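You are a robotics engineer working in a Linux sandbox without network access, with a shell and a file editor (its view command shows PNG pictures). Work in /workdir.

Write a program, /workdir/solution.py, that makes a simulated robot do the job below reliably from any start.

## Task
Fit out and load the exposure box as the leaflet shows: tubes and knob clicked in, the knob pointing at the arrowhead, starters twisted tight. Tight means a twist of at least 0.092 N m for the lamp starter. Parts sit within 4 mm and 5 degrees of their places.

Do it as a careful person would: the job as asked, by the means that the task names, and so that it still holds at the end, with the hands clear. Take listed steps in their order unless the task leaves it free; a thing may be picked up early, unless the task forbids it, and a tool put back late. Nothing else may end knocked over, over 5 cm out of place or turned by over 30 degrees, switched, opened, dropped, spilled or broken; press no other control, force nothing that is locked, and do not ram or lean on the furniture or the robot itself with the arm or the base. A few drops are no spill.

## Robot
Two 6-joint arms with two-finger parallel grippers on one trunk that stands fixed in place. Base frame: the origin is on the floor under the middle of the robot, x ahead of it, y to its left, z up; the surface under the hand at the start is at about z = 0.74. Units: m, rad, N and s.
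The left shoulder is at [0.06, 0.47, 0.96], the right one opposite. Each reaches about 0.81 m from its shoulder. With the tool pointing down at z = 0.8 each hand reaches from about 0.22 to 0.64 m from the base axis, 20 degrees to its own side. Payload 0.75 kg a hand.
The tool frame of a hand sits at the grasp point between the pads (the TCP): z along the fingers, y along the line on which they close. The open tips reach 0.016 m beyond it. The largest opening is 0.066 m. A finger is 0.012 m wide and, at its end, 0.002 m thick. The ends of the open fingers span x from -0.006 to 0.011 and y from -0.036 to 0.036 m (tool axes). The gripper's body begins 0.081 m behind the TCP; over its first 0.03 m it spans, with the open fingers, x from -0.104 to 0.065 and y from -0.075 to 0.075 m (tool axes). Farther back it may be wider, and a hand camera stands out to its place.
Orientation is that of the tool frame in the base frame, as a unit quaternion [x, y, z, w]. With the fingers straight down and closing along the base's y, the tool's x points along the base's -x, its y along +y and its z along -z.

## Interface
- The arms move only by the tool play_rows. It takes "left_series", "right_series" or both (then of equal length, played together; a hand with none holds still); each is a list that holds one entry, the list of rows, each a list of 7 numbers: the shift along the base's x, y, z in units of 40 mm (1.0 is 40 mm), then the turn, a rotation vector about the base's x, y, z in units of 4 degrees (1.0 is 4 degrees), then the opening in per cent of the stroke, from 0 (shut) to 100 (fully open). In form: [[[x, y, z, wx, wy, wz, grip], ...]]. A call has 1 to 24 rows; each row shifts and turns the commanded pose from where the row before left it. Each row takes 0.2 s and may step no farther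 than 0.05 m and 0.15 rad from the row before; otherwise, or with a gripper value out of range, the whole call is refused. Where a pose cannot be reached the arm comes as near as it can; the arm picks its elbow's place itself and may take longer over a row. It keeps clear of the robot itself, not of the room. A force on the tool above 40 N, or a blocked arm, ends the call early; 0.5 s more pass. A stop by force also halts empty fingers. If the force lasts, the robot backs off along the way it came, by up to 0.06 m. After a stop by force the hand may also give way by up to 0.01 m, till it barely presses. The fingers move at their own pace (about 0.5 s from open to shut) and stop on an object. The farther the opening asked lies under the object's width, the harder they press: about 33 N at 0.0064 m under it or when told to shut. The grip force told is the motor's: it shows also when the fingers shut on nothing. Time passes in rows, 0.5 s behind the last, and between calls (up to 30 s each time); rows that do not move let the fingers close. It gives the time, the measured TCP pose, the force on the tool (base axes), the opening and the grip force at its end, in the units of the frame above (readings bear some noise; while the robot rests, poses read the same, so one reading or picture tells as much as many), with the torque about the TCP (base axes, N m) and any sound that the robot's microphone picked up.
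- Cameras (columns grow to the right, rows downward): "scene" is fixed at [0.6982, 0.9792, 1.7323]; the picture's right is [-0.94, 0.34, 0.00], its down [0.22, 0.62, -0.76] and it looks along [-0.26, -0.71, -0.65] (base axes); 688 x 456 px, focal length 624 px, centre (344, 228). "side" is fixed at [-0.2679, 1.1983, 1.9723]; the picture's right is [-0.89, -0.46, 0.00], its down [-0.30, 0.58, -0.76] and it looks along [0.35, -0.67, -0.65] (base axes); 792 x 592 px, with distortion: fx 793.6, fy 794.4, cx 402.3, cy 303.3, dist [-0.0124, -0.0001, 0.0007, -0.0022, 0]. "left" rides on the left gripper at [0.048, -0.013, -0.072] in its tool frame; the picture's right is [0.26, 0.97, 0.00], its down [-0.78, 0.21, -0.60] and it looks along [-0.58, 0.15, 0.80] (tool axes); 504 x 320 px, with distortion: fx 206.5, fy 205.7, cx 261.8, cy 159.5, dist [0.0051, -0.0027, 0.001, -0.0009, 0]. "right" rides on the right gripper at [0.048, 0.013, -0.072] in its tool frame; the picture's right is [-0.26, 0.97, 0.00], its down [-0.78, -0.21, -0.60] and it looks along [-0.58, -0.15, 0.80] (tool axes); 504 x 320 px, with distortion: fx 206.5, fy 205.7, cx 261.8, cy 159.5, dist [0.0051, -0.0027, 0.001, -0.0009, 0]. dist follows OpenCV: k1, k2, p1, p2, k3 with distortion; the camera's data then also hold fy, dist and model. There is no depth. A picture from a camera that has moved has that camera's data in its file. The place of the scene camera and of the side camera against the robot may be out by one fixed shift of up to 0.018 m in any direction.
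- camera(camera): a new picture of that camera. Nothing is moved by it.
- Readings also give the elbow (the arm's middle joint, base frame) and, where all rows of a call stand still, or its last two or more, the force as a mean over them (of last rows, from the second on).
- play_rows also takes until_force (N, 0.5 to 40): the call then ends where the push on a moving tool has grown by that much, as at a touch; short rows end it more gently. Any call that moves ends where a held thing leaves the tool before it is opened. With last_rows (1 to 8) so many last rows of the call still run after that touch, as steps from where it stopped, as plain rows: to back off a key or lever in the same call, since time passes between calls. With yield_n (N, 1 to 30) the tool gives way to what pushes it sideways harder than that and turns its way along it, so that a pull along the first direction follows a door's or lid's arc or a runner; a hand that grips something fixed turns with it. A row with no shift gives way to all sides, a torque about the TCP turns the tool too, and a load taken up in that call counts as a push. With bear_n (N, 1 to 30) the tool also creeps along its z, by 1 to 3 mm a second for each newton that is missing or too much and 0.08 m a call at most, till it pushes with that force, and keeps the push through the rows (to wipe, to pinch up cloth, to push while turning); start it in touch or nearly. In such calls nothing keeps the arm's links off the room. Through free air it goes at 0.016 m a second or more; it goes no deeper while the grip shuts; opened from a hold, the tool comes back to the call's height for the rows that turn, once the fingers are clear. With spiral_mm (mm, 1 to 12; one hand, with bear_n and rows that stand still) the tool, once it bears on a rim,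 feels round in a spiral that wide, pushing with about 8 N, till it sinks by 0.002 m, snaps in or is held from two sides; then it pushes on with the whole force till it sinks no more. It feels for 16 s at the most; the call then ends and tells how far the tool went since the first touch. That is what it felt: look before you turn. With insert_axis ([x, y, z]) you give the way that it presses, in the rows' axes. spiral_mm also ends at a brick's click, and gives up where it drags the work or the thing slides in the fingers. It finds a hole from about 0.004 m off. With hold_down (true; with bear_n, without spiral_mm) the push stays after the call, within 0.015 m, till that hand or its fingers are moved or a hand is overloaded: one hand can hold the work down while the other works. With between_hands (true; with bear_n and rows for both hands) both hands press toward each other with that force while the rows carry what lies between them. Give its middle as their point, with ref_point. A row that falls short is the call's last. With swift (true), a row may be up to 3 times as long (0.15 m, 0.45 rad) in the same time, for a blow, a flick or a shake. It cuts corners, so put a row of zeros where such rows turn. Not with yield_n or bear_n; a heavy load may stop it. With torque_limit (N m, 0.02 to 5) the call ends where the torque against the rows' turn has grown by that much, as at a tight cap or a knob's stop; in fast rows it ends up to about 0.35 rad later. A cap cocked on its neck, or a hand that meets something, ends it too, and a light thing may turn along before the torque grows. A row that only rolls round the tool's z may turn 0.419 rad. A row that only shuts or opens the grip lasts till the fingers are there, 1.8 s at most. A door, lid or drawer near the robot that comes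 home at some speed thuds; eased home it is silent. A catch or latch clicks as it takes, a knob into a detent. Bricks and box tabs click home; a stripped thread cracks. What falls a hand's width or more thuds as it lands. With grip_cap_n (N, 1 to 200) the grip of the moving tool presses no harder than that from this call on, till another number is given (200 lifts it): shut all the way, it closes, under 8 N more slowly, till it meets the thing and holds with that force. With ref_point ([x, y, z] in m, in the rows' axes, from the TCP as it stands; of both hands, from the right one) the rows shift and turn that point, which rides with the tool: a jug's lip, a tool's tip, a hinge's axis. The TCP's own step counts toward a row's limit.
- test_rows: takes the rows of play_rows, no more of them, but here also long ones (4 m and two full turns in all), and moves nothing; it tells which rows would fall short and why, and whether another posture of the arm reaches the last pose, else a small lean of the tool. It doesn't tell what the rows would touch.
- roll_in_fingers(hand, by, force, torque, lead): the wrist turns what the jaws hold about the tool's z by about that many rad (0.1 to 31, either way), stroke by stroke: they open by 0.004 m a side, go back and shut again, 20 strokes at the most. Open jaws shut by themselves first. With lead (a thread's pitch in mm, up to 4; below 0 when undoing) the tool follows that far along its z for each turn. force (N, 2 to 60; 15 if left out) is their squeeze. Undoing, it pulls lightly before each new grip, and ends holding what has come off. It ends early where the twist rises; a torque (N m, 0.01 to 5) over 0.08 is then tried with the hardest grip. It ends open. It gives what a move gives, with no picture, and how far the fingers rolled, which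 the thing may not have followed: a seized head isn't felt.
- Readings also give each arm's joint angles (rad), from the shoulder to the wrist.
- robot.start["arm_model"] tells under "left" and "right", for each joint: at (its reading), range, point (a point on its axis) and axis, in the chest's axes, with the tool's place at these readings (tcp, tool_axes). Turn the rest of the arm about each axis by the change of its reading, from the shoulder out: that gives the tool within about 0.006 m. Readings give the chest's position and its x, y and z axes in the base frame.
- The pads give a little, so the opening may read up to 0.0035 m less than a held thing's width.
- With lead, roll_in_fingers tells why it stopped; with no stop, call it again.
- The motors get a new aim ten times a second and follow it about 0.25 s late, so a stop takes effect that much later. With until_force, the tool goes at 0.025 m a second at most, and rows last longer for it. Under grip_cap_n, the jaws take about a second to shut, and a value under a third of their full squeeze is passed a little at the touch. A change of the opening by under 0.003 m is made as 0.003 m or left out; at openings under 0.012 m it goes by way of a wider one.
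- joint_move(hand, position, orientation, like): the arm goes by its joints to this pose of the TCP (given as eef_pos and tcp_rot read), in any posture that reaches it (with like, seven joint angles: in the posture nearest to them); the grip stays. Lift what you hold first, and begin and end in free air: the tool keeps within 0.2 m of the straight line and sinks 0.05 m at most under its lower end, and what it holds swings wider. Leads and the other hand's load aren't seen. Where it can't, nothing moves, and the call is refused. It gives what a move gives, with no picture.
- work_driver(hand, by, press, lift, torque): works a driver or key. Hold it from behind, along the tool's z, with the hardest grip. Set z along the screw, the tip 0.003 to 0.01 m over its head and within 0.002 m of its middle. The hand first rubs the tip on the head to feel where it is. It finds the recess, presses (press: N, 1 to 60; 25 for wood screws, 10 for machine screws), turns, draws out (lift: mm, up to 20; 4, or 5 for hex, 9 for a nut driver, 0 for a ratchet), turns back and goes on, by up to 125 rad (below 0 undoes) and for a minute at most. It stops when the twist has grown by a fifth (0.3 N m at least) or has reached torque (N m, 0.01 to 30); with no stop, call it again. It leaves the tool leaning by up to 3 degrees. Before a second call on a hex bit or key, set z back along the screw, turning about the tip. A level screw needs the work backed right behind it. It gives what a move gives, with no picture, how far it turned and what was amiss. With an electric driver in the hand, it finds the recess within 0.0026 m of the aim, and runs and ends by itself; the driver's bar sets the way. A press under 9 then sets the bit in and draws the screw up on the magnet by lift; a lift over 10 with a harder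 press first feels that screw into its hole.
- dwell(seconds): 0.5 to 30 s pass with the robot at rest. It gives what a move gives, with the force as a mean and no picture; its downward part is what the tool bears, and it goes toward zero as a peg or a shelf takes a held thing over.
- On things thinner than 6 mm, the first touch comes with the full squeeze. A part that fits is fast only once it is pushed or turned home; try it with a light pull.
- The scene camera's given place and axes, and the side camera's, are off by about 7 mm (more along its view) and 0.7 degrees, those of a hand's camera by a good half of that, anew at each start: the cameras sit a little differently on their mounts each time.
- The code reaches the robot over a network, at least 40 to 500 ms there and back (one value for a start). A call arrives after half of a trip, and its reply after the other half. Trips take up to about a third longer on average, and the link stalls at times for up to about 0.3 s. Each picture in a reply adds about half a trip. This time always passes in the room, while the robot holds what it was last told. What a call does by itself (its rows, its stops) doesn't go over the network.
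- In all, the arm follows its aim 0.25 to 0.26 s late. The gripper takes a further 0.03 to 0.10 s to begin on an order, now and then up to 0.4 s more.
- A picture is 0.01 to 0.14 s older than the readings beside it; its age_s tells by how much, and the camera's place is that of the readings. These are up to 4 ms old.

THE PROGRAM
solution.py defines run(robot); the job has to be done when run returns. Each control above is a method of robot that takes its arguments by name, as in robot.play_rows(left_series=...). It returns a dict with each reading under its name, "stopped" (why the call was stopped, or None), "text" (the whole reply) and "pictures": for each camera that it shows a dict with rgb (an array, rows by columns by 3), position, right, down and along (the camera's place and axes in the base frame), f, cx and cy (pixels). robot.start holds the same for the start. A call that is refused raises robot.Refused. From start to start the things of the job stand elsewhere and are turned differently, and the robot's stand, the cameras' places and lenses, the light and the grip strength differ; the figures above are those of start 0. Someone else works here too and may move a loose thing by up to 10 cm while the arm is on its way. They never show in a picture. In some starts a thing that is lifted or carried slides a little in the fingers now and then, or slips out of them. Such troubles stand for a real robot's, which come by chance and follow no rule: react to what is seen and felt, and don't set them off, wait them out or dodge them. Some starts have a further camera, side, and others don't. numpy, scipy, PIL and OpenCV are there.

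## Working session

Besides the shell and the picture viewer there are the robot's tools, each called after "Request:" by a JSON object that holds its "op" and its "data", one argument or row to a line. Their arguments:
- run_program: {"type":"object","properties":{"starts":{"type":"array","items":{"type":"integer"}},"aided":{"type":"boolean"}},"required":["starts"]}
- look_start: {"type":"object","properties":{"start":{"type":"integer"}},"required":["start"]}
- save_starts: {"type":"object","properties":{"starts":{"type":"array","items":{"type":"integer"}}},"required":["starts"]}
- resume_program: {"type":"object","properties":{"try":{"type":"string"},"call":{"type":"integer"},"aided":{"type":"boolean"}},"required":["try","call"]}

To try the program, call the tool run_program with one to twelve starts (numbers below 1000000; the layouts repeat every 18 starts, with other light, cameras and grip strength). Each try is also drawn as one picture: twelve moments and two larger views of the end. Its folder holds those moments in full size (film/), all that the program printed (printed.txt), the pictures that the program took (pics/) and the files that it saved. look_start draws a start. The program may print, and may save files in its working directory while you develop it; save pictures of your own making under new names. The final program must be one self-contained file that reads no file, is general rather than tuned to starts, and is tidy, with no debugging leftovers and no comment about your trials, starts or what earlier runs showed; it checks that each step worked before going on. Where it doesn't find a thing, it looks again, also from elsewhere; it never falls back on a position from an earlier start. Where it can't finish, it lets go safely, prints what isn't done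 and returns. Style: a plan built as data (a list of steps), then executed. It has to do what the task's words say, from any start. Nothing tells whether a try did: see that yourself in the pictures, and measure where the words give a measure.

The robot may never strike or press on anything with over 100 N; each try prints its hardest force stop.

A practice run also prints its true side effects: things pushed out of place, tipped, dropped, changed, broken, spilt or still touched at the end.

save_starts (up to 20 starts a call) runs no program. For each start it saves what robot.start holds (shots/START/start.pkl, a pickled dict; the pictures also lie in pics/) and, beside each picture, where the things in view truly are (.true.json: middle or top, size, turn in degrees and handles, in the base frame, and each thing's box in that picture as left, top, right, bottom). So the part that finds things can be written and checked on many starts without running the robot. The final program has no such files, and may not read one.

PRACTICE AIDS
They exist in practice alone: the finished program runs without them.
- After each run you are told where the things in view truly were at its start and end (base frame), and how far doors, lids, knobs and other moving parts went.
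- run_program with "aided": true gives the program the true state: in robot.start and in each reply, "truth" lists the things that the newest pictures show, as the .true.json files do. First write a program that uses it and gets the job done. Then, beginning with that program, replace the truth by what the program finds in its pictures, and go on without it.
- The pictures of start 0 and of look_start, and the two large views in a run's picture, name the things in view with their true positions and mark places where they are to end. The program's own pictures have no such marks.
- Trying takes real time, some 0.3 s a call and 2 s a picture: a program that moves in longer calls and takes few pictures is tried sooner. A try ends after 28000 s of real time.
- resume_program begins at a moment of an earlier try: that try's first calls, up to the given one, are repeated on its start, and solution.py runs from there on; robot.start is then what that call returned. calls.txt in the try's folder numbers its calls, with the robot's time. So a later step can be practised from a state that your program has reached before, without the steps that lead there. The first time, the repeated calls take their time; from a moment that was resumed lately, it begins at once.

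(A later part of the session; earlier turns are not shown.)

View /workdir/runs/002_start1/pics/000_scene.png

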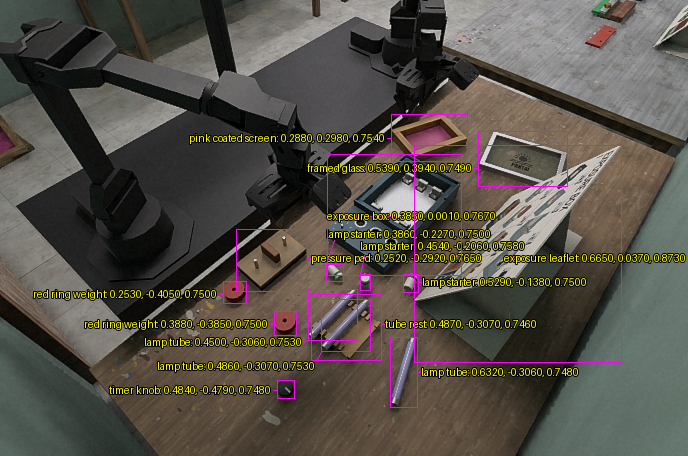

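```bash
cd /workdir; mkdir -p tmp; cat > tmp/mont.py <<'E'
import cv2, numpy as np, sys, json, pickle
def mont(ims, cols, w=None, h=None, labels=None):
    h = h or max(i.shape[0] for i in ims); w = w or max(i.shape[1] for i in ims)
    rows=(len(ims)+cols-1)//cols
    M=np.zeros((rows*h,cols*w,3),np.uint8)
    for k,i in enumerate(ims):
        s=min(w/i.shape[1],h/i.shape[0]); i=cv2.resize(i,None,fx=s,fy=s,interpolation=cv2.INTER_AREA if s<1 else cv2.INTER_CUBIC)
        i=i[:h,:w].copy()
        if labels: cv2.putText(i,str(labels[k]),(4,16),0,0.55,(0,255,255),2)
        M[k//cols*h:k//cols*h+i.shape[0],k%cols*w:k%cols*w+i.shape[1]]=i
    return M
if __name__=='__main__':
    for n,r in enumerate([range(0,9),range(9,18)]):
        cv2.imwrite(f'tmp/scenes{n}.png',mont([cv2.imread(f'shots/{s}/pics/000_scene.png') for s in r],3,660,440,list(r)))
E
python3 tmp/mont.py; python3 - <<'E'
import json,glob,pickle
import numpy as np
np.set_printoptions(precision=3,suppress=True)
for s in range(18):
    st=pickle.load(open(f'/workdir/shots/{s}/start.pkl','rb'))
    T=json.load(open(f'/workdir/shots/{s}/pics/000_scene.true.json'))['things']
    print('== start',s, 'L',st['left_eef_pos'],'R',st['right_eef_pos'],'chest',st['chest position'], st['arm_model']['left']['point'][1], {c:(p['rgb'].shape[:2],p['f'],p['position']) for c,p in st['pictures'].items() if c in('scene','side','left')})
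    for t in sorted(T,key=lambda t:t['name']): print('   ',t['name'][:22].ljust(22),t['centre'],t['size'],t['yaw'],t['tilt'],{k:v for k,v in t.items() if k not in('name','centre','size','yaw','tilt','box','foot_top_z')})
E
```

```text
== start 0 L [0.3535, 0.0214, 0.9865] R [0.3968, -0.4077, 1.0312] chest [0.0001, 0.0001, 0.9599] [0.06, 0.47, 0.0] {'scene': ((456, 688), 624.1, array([0.698, 0.979, 1.732])), 'left': ((320, 504), 206.5, array([0.304, 0.007, 1.06 ])), 'side': ((592, 792), 793.6, array([-0.268,  1.198,  1.972]))}
    exposure box           [0.385, -0.049, 0.767] [0.318, 0.168, 0.054] -90.0 0 {}
    exposure leaflet       [0.631, -0.058, 0.873] [0.42, 0.193, 0.265] -92.0 0 {}
    framed glass           [0.557, 0.316, 0.749] [0.208, 0.156, 0.018] -170.0 0 {}
    lamp starter           [0.312, -0.279, 0.75] [0.021, 0.021, 0.036] 87.0 90 {}
    lamp starter           [0.353, -0.256, 0.758] [0.021, 0.021, 0.036] -60.0 0 {}
    lamp starter           [0.374, -0.394, 0.75] [0.021, 0.021, 0.036] -162.0 90 {}
    lamp tube              [0.445, -0.353, 0.753] [0.136, 0.016, 0.016] -111.0 8 {}
    lamp tube              [0.478, -0.366, 0.753] [0.136, 0.016, 0.016] -111.0 7 {}
    lamp tube              [0.61, -0.427, 0.748] [0.136, 0.016, 0.016] 88.0 0 {}
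    pink coated screen     [0.288, 0.374, 0.754] [0.179, 0.127, 0.028] 105.0 0 {}
    pressure pad           [0.236, -0.295, 0.765] [0.138, 0.086, 0.05] -94.0 0 {}
    red ring weight        [0.486, -0.538, 0.75] [0.044, 0.044, 0.02] -110.0 0 {}
    red ring weight        [0.26, -0.443, 0.75] [0.044, 0.044, 0.02] -105.0 0 {}
    timer knob             [0.355, -0.517, 0.748] [0.03, 0.03, 0.017] 97.0 0 {}
    tube rest              [0.479, -0.366, 0.746] [0.1, 0.103, 0.012] -111.0 0 {}
== start 1 L [0.3375, 0.1068, 0.984] R [0.354, -0.293, 0.9947] chest [-0.0003, -0.0, 0.9601] [0.06, 0.47, 0.0] {'scene': ((456, 688), 427.3, array([ 0.724, -0.618,  1.57 ])), 'left': ((320, 504), 206.5, array([0.291, 0.093, 1.057])), 'side': ((592, 792), 793.6, array([-0.383,  1.472,  1.464]))}
    exposure box           [0.385, 0.001, 0.767] [0.318, 0.168, 0.054] -90.0 0 {}
    exposure leaflet       [0.665, 0.037, 0.873] [0.42, 0.193, 0.265] -93.0 0 {}
    framed glass           [0.539, 0.394, 0.749] [0.208, 0.156, 0.018] 14.0 0 {}
    lamp starter           [0.529, -0.138, 0.75] [0.021, 0.021, 0.036] 102.0 90 {}
    lamp starter           [0.454, -0.206, 0.758] [0.021, 0.021, 0.036] -117.0 0 {}
    lamp starter           [0.386, -0.227, 0.75] [0.021, 0.021, 0.036] -9.0 90 {}
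    lamp tube              [0.45, -0.306, 0.753] [0.136, 0.016, 0.016] -90.0 8 {}
    lamp tube              [0.486, -0.307, 0.753] [0.136, 0.016, 0.016] -90.0 7 {}
    lamp tube              [0.632, -0.306, 0.748] [0.136, 0.016, 0.016] 110.0 0 {}
    pink coated screen     [0.288, 0.298, 0.754] [0.179, 0.127, 0.028] -114.0 0 {}
    pressure pad           [0.252, -0.292, 0.765] [0.138, 0.086, 0.05] -92.0 0 {}
    red ring weight        [0.253, -0.405, 0.75] [0.044, 0.044, 0.02] -91.0 0 {}
    red ring weight        [0.388, -0.385, 0.75] [0.044, 0.044, 0.02] -72.0 0 {}
    timer knob             [0.484, -0.479, 0.748] [0.03, 0.03, 0.017] -92.0 0 {}
    tube rest              [0.487, -0.307, 0.746] [0.1, 0.103, 0.012] -90.0 0 {}
== start 2 L [0.3351, 0.1157, 1.0272] R [0.3652, -0.2036, 1.0056] chest [0.0001, 0.0, 0.9601] [0.06, 0.47, 0.0] {'scene': ((456, 688), 488.5, array([ 0.737, -0.532,  1.63 ])), 'left': ((320, 504), 206.5, array([0.288, 0.102, 1.1  ])), 'side': ((592, 792), 694.7, array([0.07 , 0.872, 1.211]))}
    exposure box           [0.485, 0.051, 0.767] [0.318, 0.168, 0.054] -90.0 0 {}
    framed glass           [0.612, 0.403, 0.749] [0.208, 0.156, 0.018] 145.0 0 {}
    lamp starter           [0.464, -0.145, 0.75] [0.021, 0.021, 0.036] 67.0 90 {}
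    lamp starter           [0.421, -0.289, 0.75] [0.021, 0.021, 0.036] 151.0 90 {}
    lamp starter           [0.489, -0.242, 0.758] [0.021, 0.021, 0.036] -97.0 0 {}
    lamp tube              [0.552, -0.251, 0.753] [0.136, 0.016, 0.016] -68.0 8 {}
    lamp tube              [0.586, -0.237, 0.753] [0.136, 0.016, 0.016] -68.0 4 {}
    lamp tube              [0.619, -0.223, 0.753] [0.136, 0.016, 0.016] -68.0 4 {}
    pink coated screen     [0.369, 0.373, 0.754] [0.179, 0.127, 0.028] -78.0 0 {}
    pressure pad           [0.335, -0.187, 0.765] [0.138, 0.086, 0.05] -88.0 0 {}
    red ring weight        [0.337, -0.34, 0.75] [0.044, 0.044, 0.02] -173.0 0 {}
    red ring weight        [0.38, -0.44, 0.75] [0.044, 0.044, 0.02] -30.0 0 {}
    timer knob             [0.509, -0.367, 0.748] [0.03, 0.03, 0.017] -20.0 0 {}
    tube rest              [0.586, -0.237, 0.746] [0.1, 0.103, 0.012] -68.0 0 {}
== start 3 L [0.3453, 0.0789, 1.0003] R [0.3753, -0.1844, 1.0168] chest [0.0001, -0.0001, 0.9598] [0.06, 0.47, 0.0] {'scene': ((456, 688), 460.7, array([0.324, 0.856, 1.528])), 'left': ((320, 504), 206.5, array([0.297, 0.067, 1.073])), 'side': ((592, 792), 793.6, array([-0.162,  1.184,  1.429]))}
    exposure box           [0.435, 0.051, 0.767] [0.318, 0.168, 0.054] -90.0 0 {}
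    exposure leaflet       [0.728, -0.016, 0.873] [0.42, 0.193, 0.265] -85.0 0 {}
    framed glass           [0.649, 0.422, 0.749] [0.208, 0.156, 0.018] 77.0 0 {}
    lamp starter           [0.563, -0.134, 0.75] [0.021, 0.021, 0.036] -155.0 90 {}
    lamp starter           [0.499, -0.153, 0.758] [0.021, 0.021, 0.036] -102.0 0 {}
    lamp starter           [0.408, -0.242, 0.75] [0.021, 0.021, 0.036] 18.0 90 {}
    lamp tube              [0.483, -0.281, 0.753] [0.136, 0.016, 0.016] -92.0 8 {}
    lamp tube              [0.519, -0.282, 0.753] [0.136, 0.016, 0.016] -92.0 4 {}
    lamp tube              [0.555, -0.284, 0.753] [0.136, 0.016, 0.016] -92.0 4 {}
    pink coated screen     [0.427, 0.395, 0.754] [0.179, 0.127, 0.028] -81.0 0 {}
    pressure pad           [0.306, -0.217, 0.765] [0.138, 0.086, 0.05] -123.0 0 {}
    red ring weight        [0.282, -0.342, 0.75] [0.044, 0.044, 0.02] -9.0 0 {}
    red ring weight        [0.632, -0.327, 0.75] [0.044, 0.044, 0.02] 166.0 0 {}
    timer knob             [0.437, -0.383, 0.748] [0.03, 0.03, 0.017] -17.0 0 {}
    tube rest              [0.52, -0.282, 0.746] [0.1, 0.103, 0.012] -92.0 0 {}
== start 4 L [0.3417, 0.0944, 1.0352] R [0.3542, -0.2221, 1.0414] chest [0.0, 0.0001, 0.9601] [0.06, 0.47, 0.0] {'scene': ((456, 688), 388.8, array([ 0.191, -0.543,  1.662])), 'left': ((320, 504), 206.5, array([0.295, 0.08 , 1.108])), 'side': ((592, 792), 729.2, array([0.75 , 0.9  , 1.076]))}
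    exposure box           [0.435, 0.051, 0.767] [0.318, 0.168, 0.054] -90.0 0 {}
    exposure leaflet       [0.728, 0.049, 0.873] [0.42, 0.193, 0.265] -86.0 0 {}
    framed glass           [0.597, 0.402, 0.749] [0.208, 0.156, 0.018] -150.0 0 {}
    lamp starter           [0.42, -0.144, 0.75] [0.021, 0.021, 0.036] 40.0 90 {}
    lamp starter           [0.398, -0.21, 0.75] [0.021, 0.021, 0.036] 73.0 90 {}
    lamp starter           [0.425, -0.271, 0.75] [0.021, 0.021, 0.036] -132.0 90 {}
    lamp tube              [0.494, -0.267, 0.753] [0.136, 0.016, 0.016] -89.0 8 {}
    lamp tube              [0.53, -0.266, 0.753] [0.136, 0.016, 0.016] -89.0 4 {}
    lamp tube              [0.566, -0.266, 0.753] [0.136, 0.016, 0.016] -89.0 4 {}
    pink coated screen     [0.339, 0.363, 0.754] [0.179, 0.127, 0.028] -167.0 0 {}
    pressure pad           [0.309, -0.197, 0.765] [0.138, 0.086, 0.05] -85.0 0 {}
    red ring weight        [0.33, -0.334, 0.75] [0.044, 0.044, 0.02] -65.0 0 {}
    red ring weight        [0.431, -0.359, 0.75] [0.044, 0.044, 0.02] -107.0 0 {}
    timer knob             [0.332, -0.452, 0.748] [0.03, 0.03, 0.017] 76.0 0 {}
    tube rest              [0.531, -0.266, 0.746] [0.1, 0.103, 0.012] -89.0 0 {}
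== start 5 L [0.3481, 0.0621, 0.9615] R [0.3404, -0.2435, 1.0909] chest [-0.0001, 0.0001, 0.9602] [0.06, 0.47, 0.0] {'scene': ((456, 688), 427.7, array([ 0.155, -0.604,  1.627])), 'left': ((320, 504), 206.5, array([0.301, 0.048, 1.034])), 'side': ((592, 792), 793.6, array([0.053, 1.29 , 1.354]))}
    exposure box           [0.435, 0.051, 0.767] [0.318, 0.168, 0.054] -90.0 0 {}
    exposure leaflet       [0.778, 0.07, 0.873] [0.42, 0.193, 0.265] -91.0 0 {}
    framed glass           [0.666, 0.438, 0.749] [0.208, 0.156, 0.018] -150.0 0 {}
    lamp starter           [0.415, -0.168, 0.75] [0.021, 0.021, 0.036] -163.0 90 {}
    lamp starter           [0.374, -0.257, 0.75] [0.021, 0.021, 0.036] 159.0 90 {}
    lamp starter           [0.459, -0.321, 0.758] [0.021, 0.021, 0.036] -101.0 0 {}
    lamp tube              [0.511, -0.207, 0.753] [0.136, 0.016, 0.016] -100.0 8 {}
    lamp tube              [0.547, -0.214, 0.753] [0.136, 0.016, 0.016] -100.0 7 {}
    lamp tube              [0.687, -0.326, 0.748] [0.136, 0.016, 0.016] 116.0 0 {}
    pink coated screen     [0.336, 0.359, 0.754] [0.179, 0.127, 0.028] -61.0 0 {}
    pressure pad           [0.284, -0.175, 0.765] [0.138, 0.086, 0.05] -97.0 0 {}
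    red ring weight        [0.362, -0.411, 0.75] [0.044, 0.044, 0.02] 175.0 0 {}
    red ring weight        [0.368, -0.349, 0.75] [0.044, 0.044, 0.02] -90.0 0 {}
    timer knob             [0.514, -0.362, 0.748] [0.03, 0.03, 0.017] 151.0 0 {}
    tube rest              [0.547, -0.214, 0.746] [0.1, 0.103, 0.012] -100.0 0 {}
== start 6 L [0.339, 0.1028, 1.0342] R [0.3673, -0.2003, 0.9997] chest [-0.0002, -0.0001, 0.9601] [0.06, 0.47, 0.0] {'scene': ((456, 688), 396.1, array([0.235, 0.865, 1.512])), 'left': ((320, 504), 206.5, array([0.291, 0.088, 1.107])), 'side': ((592, 792), 793.6, array([-0.096,  1.626,  1.549]))}
    exposure box           [0.485, 0.101, 0.767] [0.318, 0.168, 0.054] -90.0 0 {}
    framed glass           [0.701, 0.44, 0.749] [0.208, 0.156, 0.018] 157.0 0 {}
    lamp starter           [0.442, -0.133, 0.75] [0.021, 0.021, 0.036] 56.0 90 {}
    lamp starter           [0.596, -0.1, 0.75] [0.021, 0.021, 0.036] -173.0 90 {}
    lamp starter           [0.494, -0.23, 0.75] [0.021, 0.021, 0.036] 98.0 90 {}
    lamp tube              [0.554, -0.2, 0.753] [0.136, 0.016, 0.016] -86.0 8 {}
    lamp tube              [0.59, -0.197, 0.753] [0.136, 0.016, 0.016] -86.0 7 {}
    lamp tube              [0.689, -0.226, 0.748] [0.136, 0.016, 0.016] 93.0 0 {}
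    pink coated screen     [0.417, 0.52, 0.754] [0.179, 0.127, 0.028] 114.0 0 {}
    pressure pad           [0.343, -0.192, 0.765] [0.138, 0.086, 0.05] 106.0 0 {}
    red ring weight        [0.539, -0.321, 0.75] [0.044, 0.044, 0.02] -105.0 0 {}
    red ring weight        [0.337, 0.077, 0.75] [0.044, 0.044, 0.02] -70.0 0 {}
    timer knob             [0.44, -0.292, 0.748] [0.03, 0.03, 0.017] 98.0 0 {}
    tube rest              [0.59, -0.197, 0.746] [0.1, 0.103, 0.012] -86.0 0 {}
== start 7 L [0.3498, 0.058, 1.0119] R [0.3933, -0.2317, 1.0372] chest [-0.0, -0.0001, 0.9601] [0.06, 0.47, 0.0] {'scene': ((456, 688), 626.4, array([-0.634,  1.105,  1.735])), 'left': ((320, 504), 206.5, array([0.303, 0.045, 1.085])), 'side': ((592, 792), 663.1, array([0.088, 0.856, 1.231]))}
    exposure box           [0.385, 0.001, 0.767] [0.318, 0.168, 0.054] -90.0 0 {}
    exposure leaflet       [0.744, 0.01, 0.873] [0.42, 0.193, 0.265] -91.0 0 {}
    framed glass           [0.573, 0.377, 0.749] [0.208, 0.156, 0.018] -99.0 0 {}
    lamp starter           [0.344, -0.202, 0.75] [0.021, 0.021, 0.036] -147.0 90 {}
    lamp starter           [0.459, -0.208, 0.758] [0.021, 0.021, 0.036] -78.0 0 {}
    lamp starter           [0.335, -0.325, 0.75] [0.021, 0.021, 0.036] 77.0 90 {}
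    lamp tube              [0.433, -0.322, 0.753] [0.136, 0.016, 0.016] -74.0 8 {}
    lamp tube              [0.468, -0.312, 0.753] [0.136, 0.016, 0.016] -74.0 7 {}
    lamp tube              [0.654, -0.293, 0.748] [0.136, 0.016, 0.016] 85.0 0 {}
    pink coated screen     [0.353, 0.364, 0.754] [0.179, 0.127, 0.028] 59.0 0 {}
    pressure pad           [0.247, -0.282, 0.765] [0.138, 0.086, 0.05] 94.0 0 {}
    red ring weight        [0.351, -0.401, 0.75] [0.044, 0.044, 0.02] 47.0 0 {}
    red ring weight        [0.524, -0.444, 0.75] [0.044, 0.044, 0.02] -93.0 0 {}
    timer knob             [0.459, -0.474, 0.748] [0.03, 0.03, 0.017] -46.0 0 {}
    tube rest              [0.469, -0.312, 0.746] [0.1, 0.103, 0.012] -74.0 0 {}
== start 8 L [0.3446, 0.0794, 1.005] R [0.3352, -0.2503, 1.0811] chest [0.0, -0.0, 0.9601] [0.06, 0.47, 0.0] {'scene': ((456, 688), 424.7, array([0.621, 0.844, 1.428])), 'left': ((320, 504), 206.5, array([0.296, 0.067, 1.078])), 'side': ((592, 792), 793.6, array([-0.117,  1.174,  1.437]))}
    exposure box           [0.385, 0.051, 0.767] [0.318, 0.168, 0.054] -90.0 0 {}
    exposure leaflet       [0.732, 0.033, 0.873] [0.42, 0.193, 0.265] -96.0 0 {}
    framed glass           [0.551, 0.42, 0.749] [0.208, 0.156, 0.018] -126.0 0 {}
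    lamp starter           [0.496, -0.138, 0.75] [0.021, 0.021, 0.036] 94.0 90 {}
    lamp starter           [0.406, -0.154, 0.758] [0.021, 0.021, 0.036] -97.0 0 {}
    lamp starter           [0.382, -0.325, 0.75] [0.021, 0.021, 0.036] 51.0 90 {}
    lamp tube              [0.449, -0.254, 0.753] [0.136, 0.016, 0.016] -89.0 7 {}
    lamp tube              [0.569, -0.221, 0.748] [0.136, 0.016, 0.016] 94.0 0 {}
    lamp tube              [0.547, -0.378, 0.748] [0.136, 0.016, 0.016] 5.0 0 {}
    pink coated screen     [0.281, 0.45, 0.754] [0.179, 0.127, 0.028] -89.0 0 {}
    pressure pad           [0.269, -0.324, 0.765] [0.138, 0.086, 0.05] -134.0 0 {}
    red ring weight        [0.294, -0.5, 0.75] [0.044, 0.044, 0.02] -45.0 0 {}
    red ring weight        [0.314, -0.155, 0.75] [0.044, 0.044, 0.02] 124.0 0 {}
    timer knob             [0.422, -0.419, 0.748] [0.03, 0.03, 0.017] 168.0 0 {}
    tube rest              [0.486, -0.253, 0.746] [0.1, 0.103, 0.012] -89.0 0 {}
== start 9 L [0.3523, 0.028, 0.9606] R [0.3245, -0.3894, 1.0676] chest [0.0, 0.0001, 0.9602] [0.06, 0.47, 0.0] {'scene': ((456, 688), 626.4, array([-0.3  ,  0.629,  1.881])), 'left': ((320, 504), 206.5, array([0.304, 0.015, 1.034])), 'side': ((592, 792), 710.8, array([0.123, 0.838, 1.294]))}
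    exposure box           [0.385, -0.049, 0.767] [0.318, 0.168, 0.054] -90.0 0 {}
    exposure leaflet       [0.656, -0.05, 0.873] [0.42, 0.193, 0.265] -92.0 0 {}
    framed glass           [0.571, 0.321, 0.749] [0.208, 0.156, 0.018] 144.0 0 {}
    lamp starter           [0.262, -0.2, 0.75] [0.021, 0.021, 0.036] -80.0 90 {}
    lamp starter           [0.344, -0.274, 0.75] [0.021, 0.021, 0.036] -167.0 90 {}
    lamp starter           [0.366, -0.369, 0.75] [0.021, 0.021, 0.036] -102.0 90 {}
    lamp tube              [0.431, -0.303, 0.753] [0.136, 0.016, 0.016] -95.0 8 {}
    lamp tube              [0.467, -0.306, 0.753] [0.136, 0.016, 0.016] -95.0 4 {}
    lamp tube              [0.503, -0.309, 0.753] [0.136, 0.016, 0.016] -95.0 4 {}
    pink coated screen     [0.335, 0.23, 0.754] [0.179, 0.127, 0.028] -70.0 0 {}
    pressure pad           [0.255, -0.338, 0.765] [0.138, 0.086, 0.05] -83.0 0 {}
    red ring weight        [0.287, -0.533, 0.75] [0.044, 0.044, 0.02] -75.0 0 {}
    red ring weight        [0.555, -0.506, 0.75] [0.044, 0.044, 0.02] 139.0 0 {}
    timer knob             [0.449, -0.418, 0.748] [0.03, 0.03, 0.017] -163.0 0 {}
    tube rest              [0.467, -0.306, 0.746] [0.1, 0.103, 0.012] -95.0 0 {}
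== start 10 L [0.2843, 0.0597, 1.058] R [0.3614, -0.2101, 0.986] chest [0.0001, 0.0001, 0.9601] [0.06, 0.47, 0.0] {'scene': ((456, 688), 405.1, array([ 0.589, -0.512,  1.678])), 'left': ((320, 504), 206.5, array([0.236, 0.045, 1.131])), 'side': ((592, 792), 716.6, array([0.023, 0.944, 1.208]))}
    exposure box           [0.435, 0.051, 0.767] [0.318, 0.168, 0.054] -90.0 0 {}
    framed glass           [0.557, 0.468, 0.749] [0.208, 0.156, 0.018] -117.0 0 {}
    lamp starter           [0.529, -0.196, 0.758] [0.021, 0.021, 0.036] -106.0 0 {}
    lamp starter           [0.405, -0.179, 0.758] [0.021, 0.021, 0.036] -79.0 0 {}
    lamp starter           [0.382, -0.322, 0.75] [0.021, 0.021, 0.036] -112.0 90 {}
    lamp tube              [0.474, -0.252, 0.748] [0.136, 0.016, 0.016] -87.0 0 {}
    lamp tube              [0.632, -0.235, 0.753] [0.136, 0.016, 0.016] -78.0 4 {}
    lamp tube              [0.667, -0.227, 0.753] [0.136, 0.016, 0.016] -78.0 4 {}
    pink coated screen     [0.334, 0.392, 0.754] [0.179, 0.127, 0.028] -71.0 0 {}
    pressure pad           [0.295, -0.228, 0.765] [0.138, 0.086, 0.05] -90.0 0 {}
    red ring weight        [0.32, -0.408, 0.75] [0.044, 0.044, 0.02] 51.0 0 {}
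    red ring weight        [0.284, -0.022, 0.75] [0.044, 0.044, 0.02] -174.0 0 {}
    timer knob             [0.272, -0.343, 0.748] [0.03, 0.03, 0.017] -83.0 0 {}
    tube rest              [0.632, -0.235, 0.746] [0.1, 0.103, 0.012] -78.0 0 {}
== start 11 L [0.3301, 0.1285, 1.0484] R [0.2656, -0.1165, 1.0684] chest [0.0001, 0.0, 0.9598] [0.06, 0.47, 0.0] {'scene': ((456, 688), 577.3, array([0.837, 1.033, 1.707])), 'left': ((320, 504), 206.5, array([0.283, 0.115, 1.121])), 'side': ((592, 792), 784.2, array([0.091, 0.934, 1.126]))}
    exposure box           [0.485, 0.101, 0.767] [0.318, 0.168, 0.054] -90.0 0 {}
    framed glass           [0.66, 0.432, 0.749] [0.208, 0.156, 0.018] 13.0 0 {}
    lamp starter           [0.424, -0.123, 0.75] [0.021, 0.021, 0.036] 28.0 90 {}
    lamp starter           [0.545, -0.106, 0.75] [0.021, 0.021, 0.036] -171.0 90 {}
    lamp starter           [0.449, -0.194, 0.758] [0.021, 0.021, 0.036] -88.0 0 {}
    lamp tube              [0.55, -0.211, 0.753] [0.136, 0.016, 0.016] -100.0 8 {}
    lamp tube              [0.585, -0.217, 0.753] [0.136, 0.016, 0.016] -100.0 4 {}
    lamp tube              [0.621, -0.223, 0.753] [0.136, 0.016, 0.016] -100.0 4 {}
    pink coated screen     [0.417, 0.383, 0.754] [0.179, 0.127, 0.028] -75.0 0 {}
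    pressure pad           [0.353, -0.217, 0.765] [0.138, 0.086, 0.05] -2.0 0 {}
    red ring weight        [0.326, -0.421, 0.75] [0.044, 0.044, 0.02] 73.0 0 {}
    red ring weight        [0.461, -0.309, 0.75] [0.044, 0.044, 0.02] -157.0 0 {}
    timer knob             [0.344, -0.319, 0.748] [0.03, 0.03, 0.017] 178.0 0 {}
== start 12 L [0.3314, 0.1259, 1.0528] R [0.3358, -0.1116, 1.0054] chest [-0.0001, -0.0, 0.9601] [0.06, 0.47, 0.0] {'scene': ((456, 688), 441.5, array([ 0.718, -0.516,  1.593])), 'left': ((320, 504), 206.5, array([0.283, 0.114, 1.126])), 'side': ((592, 792), 719.1, array([0.01 , 0.958, 1.21 ]))}
    exposure box           [0.435, 0.101, 0.767] [0.318, 0.168, 0.054] -90.0 0 {}
    exposure leaflet       [0.703, 0.119, 0.873] [0.42, 0.193, 0.265] -97.0 0 {}
    framed glass           [0.61, 0.496, 0.749] [0.208, 0.156, 0.018] -46.0 0 {}
    lamp starter           [0.364, -0.094, 0.758] [0.021, 0.021, 0.036] -99.0 0 {}
    lamp starter           [0.275, -0.099, 0.75] [0.021, 0.021, 0.036] -10.0 90 {}
    lamp starter           [0.479, -0.286, 0.75] [0.021, 0.021, 0.036] -84.0 90 {}
    lamp tube              [0.47, -0.159, 0.753] [0.136, 0.016, 0.016] -93.0 8 {}
    lamp tube              [0.506, -0.161, 0.753] [0.136, 0.016, 0.016] -93.0 4 {}
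    lamp tube              [0.542, -0.163, 0.753] [0.136, 0.016, 0.016] -93.0 4 {}
    pink coated screen     [0.363, 0.429, 0.754] [0.179, 0.127, 0.028] 68.0 0 {}
    pressure pad           [0.307, -0.213, 0.765] [0.138, 0.086, 0.05] -88.0 0 {}
    red ring weight        [0.359, -0.345, 0.75] [0.044, 0.044, 0.02] 100.0 0 {}
    red ring weight        [0.543, -0.314, 0.75] [0.044, 0.044, 0.02] -105.0 0 {}
    timer knob             [0.4, -0.264, 0.748] [0.03, 0.03, 0.017] 1.0 0 {}
    tube rest              [0.507, -0.161, 0.746] [0.1, 0.103, 0.012] -93.0 0 {}
== start 13 L [0.3804, 0.1749, 0.9827] R [0.334, -0.1181, 0.9843] chest [-0.0003, -0.0002, 0.9601] [0.06, 0.47, 0.0] {'scene': ((456, 688), 488.5, array([-0.06 ,  0.593,  1.656])), 'left': ((320, 504), 206.5, array([0.333, 0.163, 1.056])), 'side': ((592, 792), 670.7, array([0.718, 1.002, 1.232]))}
    exposure box           [0.435, 0.101, 0.767] [0.318, 0.168, 0.054] -90.0 0 {}
    exposure leaflet       [0.731, 0.075, 0.873] [0.42, 0.193, 0.265] -81.0 0 {}
    framed glass           [0.651, 0.489, 0.749] [0.208, 0.156, 0.018] 70.0 0 {}
    lamp starter           [0.428, -0.106, 0.75] [0.021, 0.021, 0.036] 155.0 90 {}
    lamp starter           [0.418, -0.188, 0.75] [0.021, 0.021, 0.036] -179.0 90 {}
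    lamp starter           [0.398, -0.251, 0.75] [0.021, 0.021, 0.036] 135.0 90 {}
    lamp tube              [0.498, -0.2, 0.753] [0.136, 0.016, 0.016] -90.0 8 {}
    lamp tube              [0.534, -0.2, 0.753] [0.136, 0.016, 0.016] -90.0 7 {}
    lamp tube              [0.631, -0.243, 0.748] [0.136, 0.016, 0.016] 75.0 0 {}
    pink coated screen     [0.426, 0.483, 0.754] [0.179, 0.127, 0.028] -103.0 0 {}
    pressure pad           [0.287, -0.179, 0.765] [0.138, 0.086, 0.05] 83.0 0 {}
    red ring weight        [0.274, -0.045, 0.75] [0.044, 0.044, 0.02] 55.0 0 {}
    red ring weight        [0.27, -0.313, 0.75] [0.044, 0.044, 0.02] -101.0 0 {}
    timer knob             [0.339, -0.315, 0.748] [0.03, 0.03, 0.017] 23.0 0 {}
    tube rest              [0.535, -0.2, 0.746] [0.1, 0.103, 0.012] -90.0 0 {}
== start 14 L [0.2702, 0.1063, 1.0736] R [0.3661, -0.2539, 1.0548] chest [0.0001, 0.0001, 0.9601] [0.06, 0.47, 0.0] {'scene': ((456, 688), 500.5, array([0.124, 0.861, 1.452])), 'left': ((320, 504), 206.5, array([0.221, 0.093, 1.147])), 'side': ((592, 792), 793.6, array([-0.195,  1.619,  1.451]))}
    exposure box           [0.485, 0.051, 0.767] [0.318, 0.168, 0.054] -90.0 0 {}
    framed glass           [0.602, 0.465, 0.749] [0.208, 0.156, 0.018] -112.0 0 {}
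    lamp starter           [0.518, -0.151, 0.75] [0.021, 0.021, 0.036] -7.0 90 {}
    lamp starter           [0.597, -0.167, 0.75] [0.021, 0.021, 0.036] -17.0 90 {}
    lamp starter           [0.495, -0.247, 0.758] [0.021, 0.021, 0.036] -71.0 0 {}
    lamp tube              [0.544, -0.265, 0.753] [0.136, 0.016, 0.016] -94.0 8 {}
    lamp tube              [0.58, -0.268, 0.753] [0.136, 0.016, 0.016] -94.0 4 {}
    lamp tube              [0.616, -0.271, 0.753] [0.136, 0.016, 0.016] -94.0 4 {}
    pink coated screen     [0.399, 0.359, 0.754] [0.179, 0.127, 0.028] -84.0 0 {}
    pressure pad           [0.376, -0.213, 0.765] [0.138, 0.086, 0.05] -84.0 0 {}
    red ring weight        [0.304, -0.359, 0.75] [0.044, 0.044, 0.02] -121.0 0 {}
    red ring weight        [0.55, -0.378, 0.75] [0.044, 0.044, 0.02] 98.0 0 {}
    timer knob             [0.482, -0.412, 0.748] [0.03, 0.03, 0.017] 150.0 0 {}
    tube rest              [0.581, -0.268, 0.746] [0.1, 0.103, 0.012] -94.0 0 {}
== start 15 L [0.324, 0.1424, 1.0114] R [0.332, -0.1229, 0.9933] chest [0.0002, 0.0002, 0.96] [0.06, 0.47, 0.0] {'scene': ((456, 688), 416.3, array([ 0.66 , -0.456,  1.652])), 'left': ((320, 504), 206.5, array([0.28 , 0.13 , 1.081])), 'side': ((592, 792), 793.6, array([-0.037,  0.436,  2.126]))}
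    exposure box           [0.435, 0.101, 0.767] [0.318, 0.168, 0.054] -90.0 0 {}
    exposure leaflet       [0.683, 0.109, 0.873] [0.42, 0.193, 0.265] -96.0 0 {}
    framed glass           [0.583, 0.472, 0.749] [0.208, 0.156, 0.018] -60.0 0 {}
    lamp starter           [0.395, -0.098, 0.75] [0.021, 0.021, 0.036] -149.0 90 {}
    lamp starter           [0.373, -0.168, 0.75] [0.021, 0.021, 0.036] -96.0 90 {}
    lamp starter           [0.388, -0.306, 0.75] [0.021, 0.021, 0.036] -132.0 90 {}
    lamp tube              [0.478, -0.233, 0.753] [0.136, 0.016, 0.016] -58.0 8 {}
    lamp tube              [0.509, -0.214, 0.753] [0.136, 0.016, 0.016] -58.0 4 {}
    lamp tube              [0.539, -0.195, 0.753] [0.136, 0.016, 0.016] -58.0 4 {}
    pink coated screen     [0.338, 0.438, 0.754] [0.179, 0.127, 0.028] -13.0 0 {}
    pressure pad           [0.295, -0.162, 0.765] [0.138, 0.086, 0.05] -93.0 0 {}
    red ring weight        [0.289, -0.318, 0.75] [0.044, 0.044, 0.02] -15.0 0 {}
    red ring weight        [0.651, -0.235, 0.75] [0.044, 0.044, 0.02] 81.0 0 {}
    timer knob             [0.415, -0.377, 0.748] [0.03, 0.03, 0.017] -19.0 0 {}
    tube rest              [0.509, -0.214, 0.746] [0.1, 0.103, 0.012] -58.0 0 {}
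== start 16 L [0.3417, 0.0943, 1.0337] R [0.364, -0.2059, 1.0499] chest [-0.0001, 0.0001, 0.9601] [0.06, 0.47, 0.0] {'scene': ((456, 688), 561.7, array([-0.195,  0.602,  1.577])), 'left': ((320, 504), 206.5, array([0.294, 0.082, 1.107])), 'side': ((592, 792), 793.6, array([0.32 , 1.353, 1.313]))}
    exposure box           [0.385, 0.101, 0.767] [0.318, 0.168, 0.054] -90.0 0 {}
    exposure leaflet       [0.705, 0.23, 0.873] [0.42, 0.193, 0.265] -89.0 0 {}
    framed glass           [0.503, 0.417, 0.749] [0.208, 0.156, 0.018] -89.0 0 {}
    lamp starter           [0.359, -0.111, 0.75] [0.021, 0.021, 0.036] -34.0 90 {}
    lamp starter           [0.326, -0.188, 0.75] [0.021, 0.021, 0.036] -25.0 90 {}
    lamp starter           [0.288, -0.246, 0.75] [0.021, 0.021, 0.036] 10.0 90 {}
    lamp tube              [0.448, -0.2, 0.753] [0.136, 0.016, 0.016] -90.0 8 {}
    lamp tube              [0.484, -0.2, 0.753] [0.136, 0.016, 0.016] -90.0 7 {}
    lamp tube              [0.656, -0.164, 0.748] [0.136, 0.016, 0.016] 89.0 0 {}
    pink coated screen     [0.285, 0.464, 0.754] [0.179, 0.127, 0.028] -71.0 0 {}
    pressure pad           [0.23, -0.065, 0.765] [0.138, 0.086, 0.05] -91.0 0 {}
    red ring weight        [0.245, -0.376, 0.75] [0.044, 0.044, 0.02] -172.0 0 {}
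    red ring weight        [0.36, -0.401, 0.75] [0.044, 0.044, 0.02] 65.0 0 {}
    timer knob             [0.32, -0.335, 0.748] [0.03, 0.03, 0.017] -42.0 0 {}
    tube rest              [0.485, -0.2, 0.746] [0.1, 0.103, 0.012] -90.0 0 {}
== start 17 L [0.3532, 0.0218, 0.9923] R [0.4069, -0.4123, 1.0892] chest [0.0001, -0.0002, 0.9601] [0.06, 0.47, 0.0] {'scene': ((456, 688), 423.9, array([0.32 , 0.846, 1.401])), 'left': ((320, 504), 206.5, array([0.306, 0.009, 1.065])), 'side': ((592, 792), 793.6, array([-0.291,  1.986,  1.65 ]))}
    exposure box           [0.385, -0.049, 0.767] [0.318, 0.168, 0.054] -90.0 0 {}
    exposure leaflet       [0.687, -0.064, 0.873] [0.42, 0.193, 0.265] -96.0 0 {}
    framed glass           [0.521, 0.287, 0.749] [0.208, 0.156, 0.018] 84.0 0 {}
    lamp starter           [0.457, -0.233, 0.75] [0.021, 0.021, 0.036] 91.0 90 {}
    lamp starter           [0.326, -0.298, 0.75] [0.021, 0.021, 0.036] 159.0 90 {}
    lamp starter           [0.336, -0.364, 0.758] [0.021, 0.021, 0.036] -115.0 0 {}
    lamp tube              [0.448, -0.35, 0.753] [0.136, 0.016, 0.016] -90.0 8 {}
    lamp tube              [0.614, -0.364, 0.748] [0.136, 0.016, 0.016] -61.0 0 {}
    lamp tube              [0.52, -0.35, 0.753] [0.136, 0.016, 0.016] -90.0 4 {}
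    pink coated screen     [0.306, 0.414, 0.754] [0.179, 0.127, 0.028] -8.0 0 {}
    pressure pad           [0.238, -0.312, 0.765] [0.138, 0.086, 0.05] -88.0 0 {}
    red ring weight        [0.464, -0.545, 0.75] [0.044, 0.044, 0.02] -51.0 0 {}
    red ring weight        [0.312, -0.505, 0.75] [0.044, 0.044, 0.02] 82.0 0 {}
    timer knob             [0.298, -0.431, 0.748] [0.03, 0.03, 0.017] 159.0 0 {}
    tube rest              [0.485, -0.35, 0.746] [0.1, 0.103, 0.012] -90.0 0 {}
```

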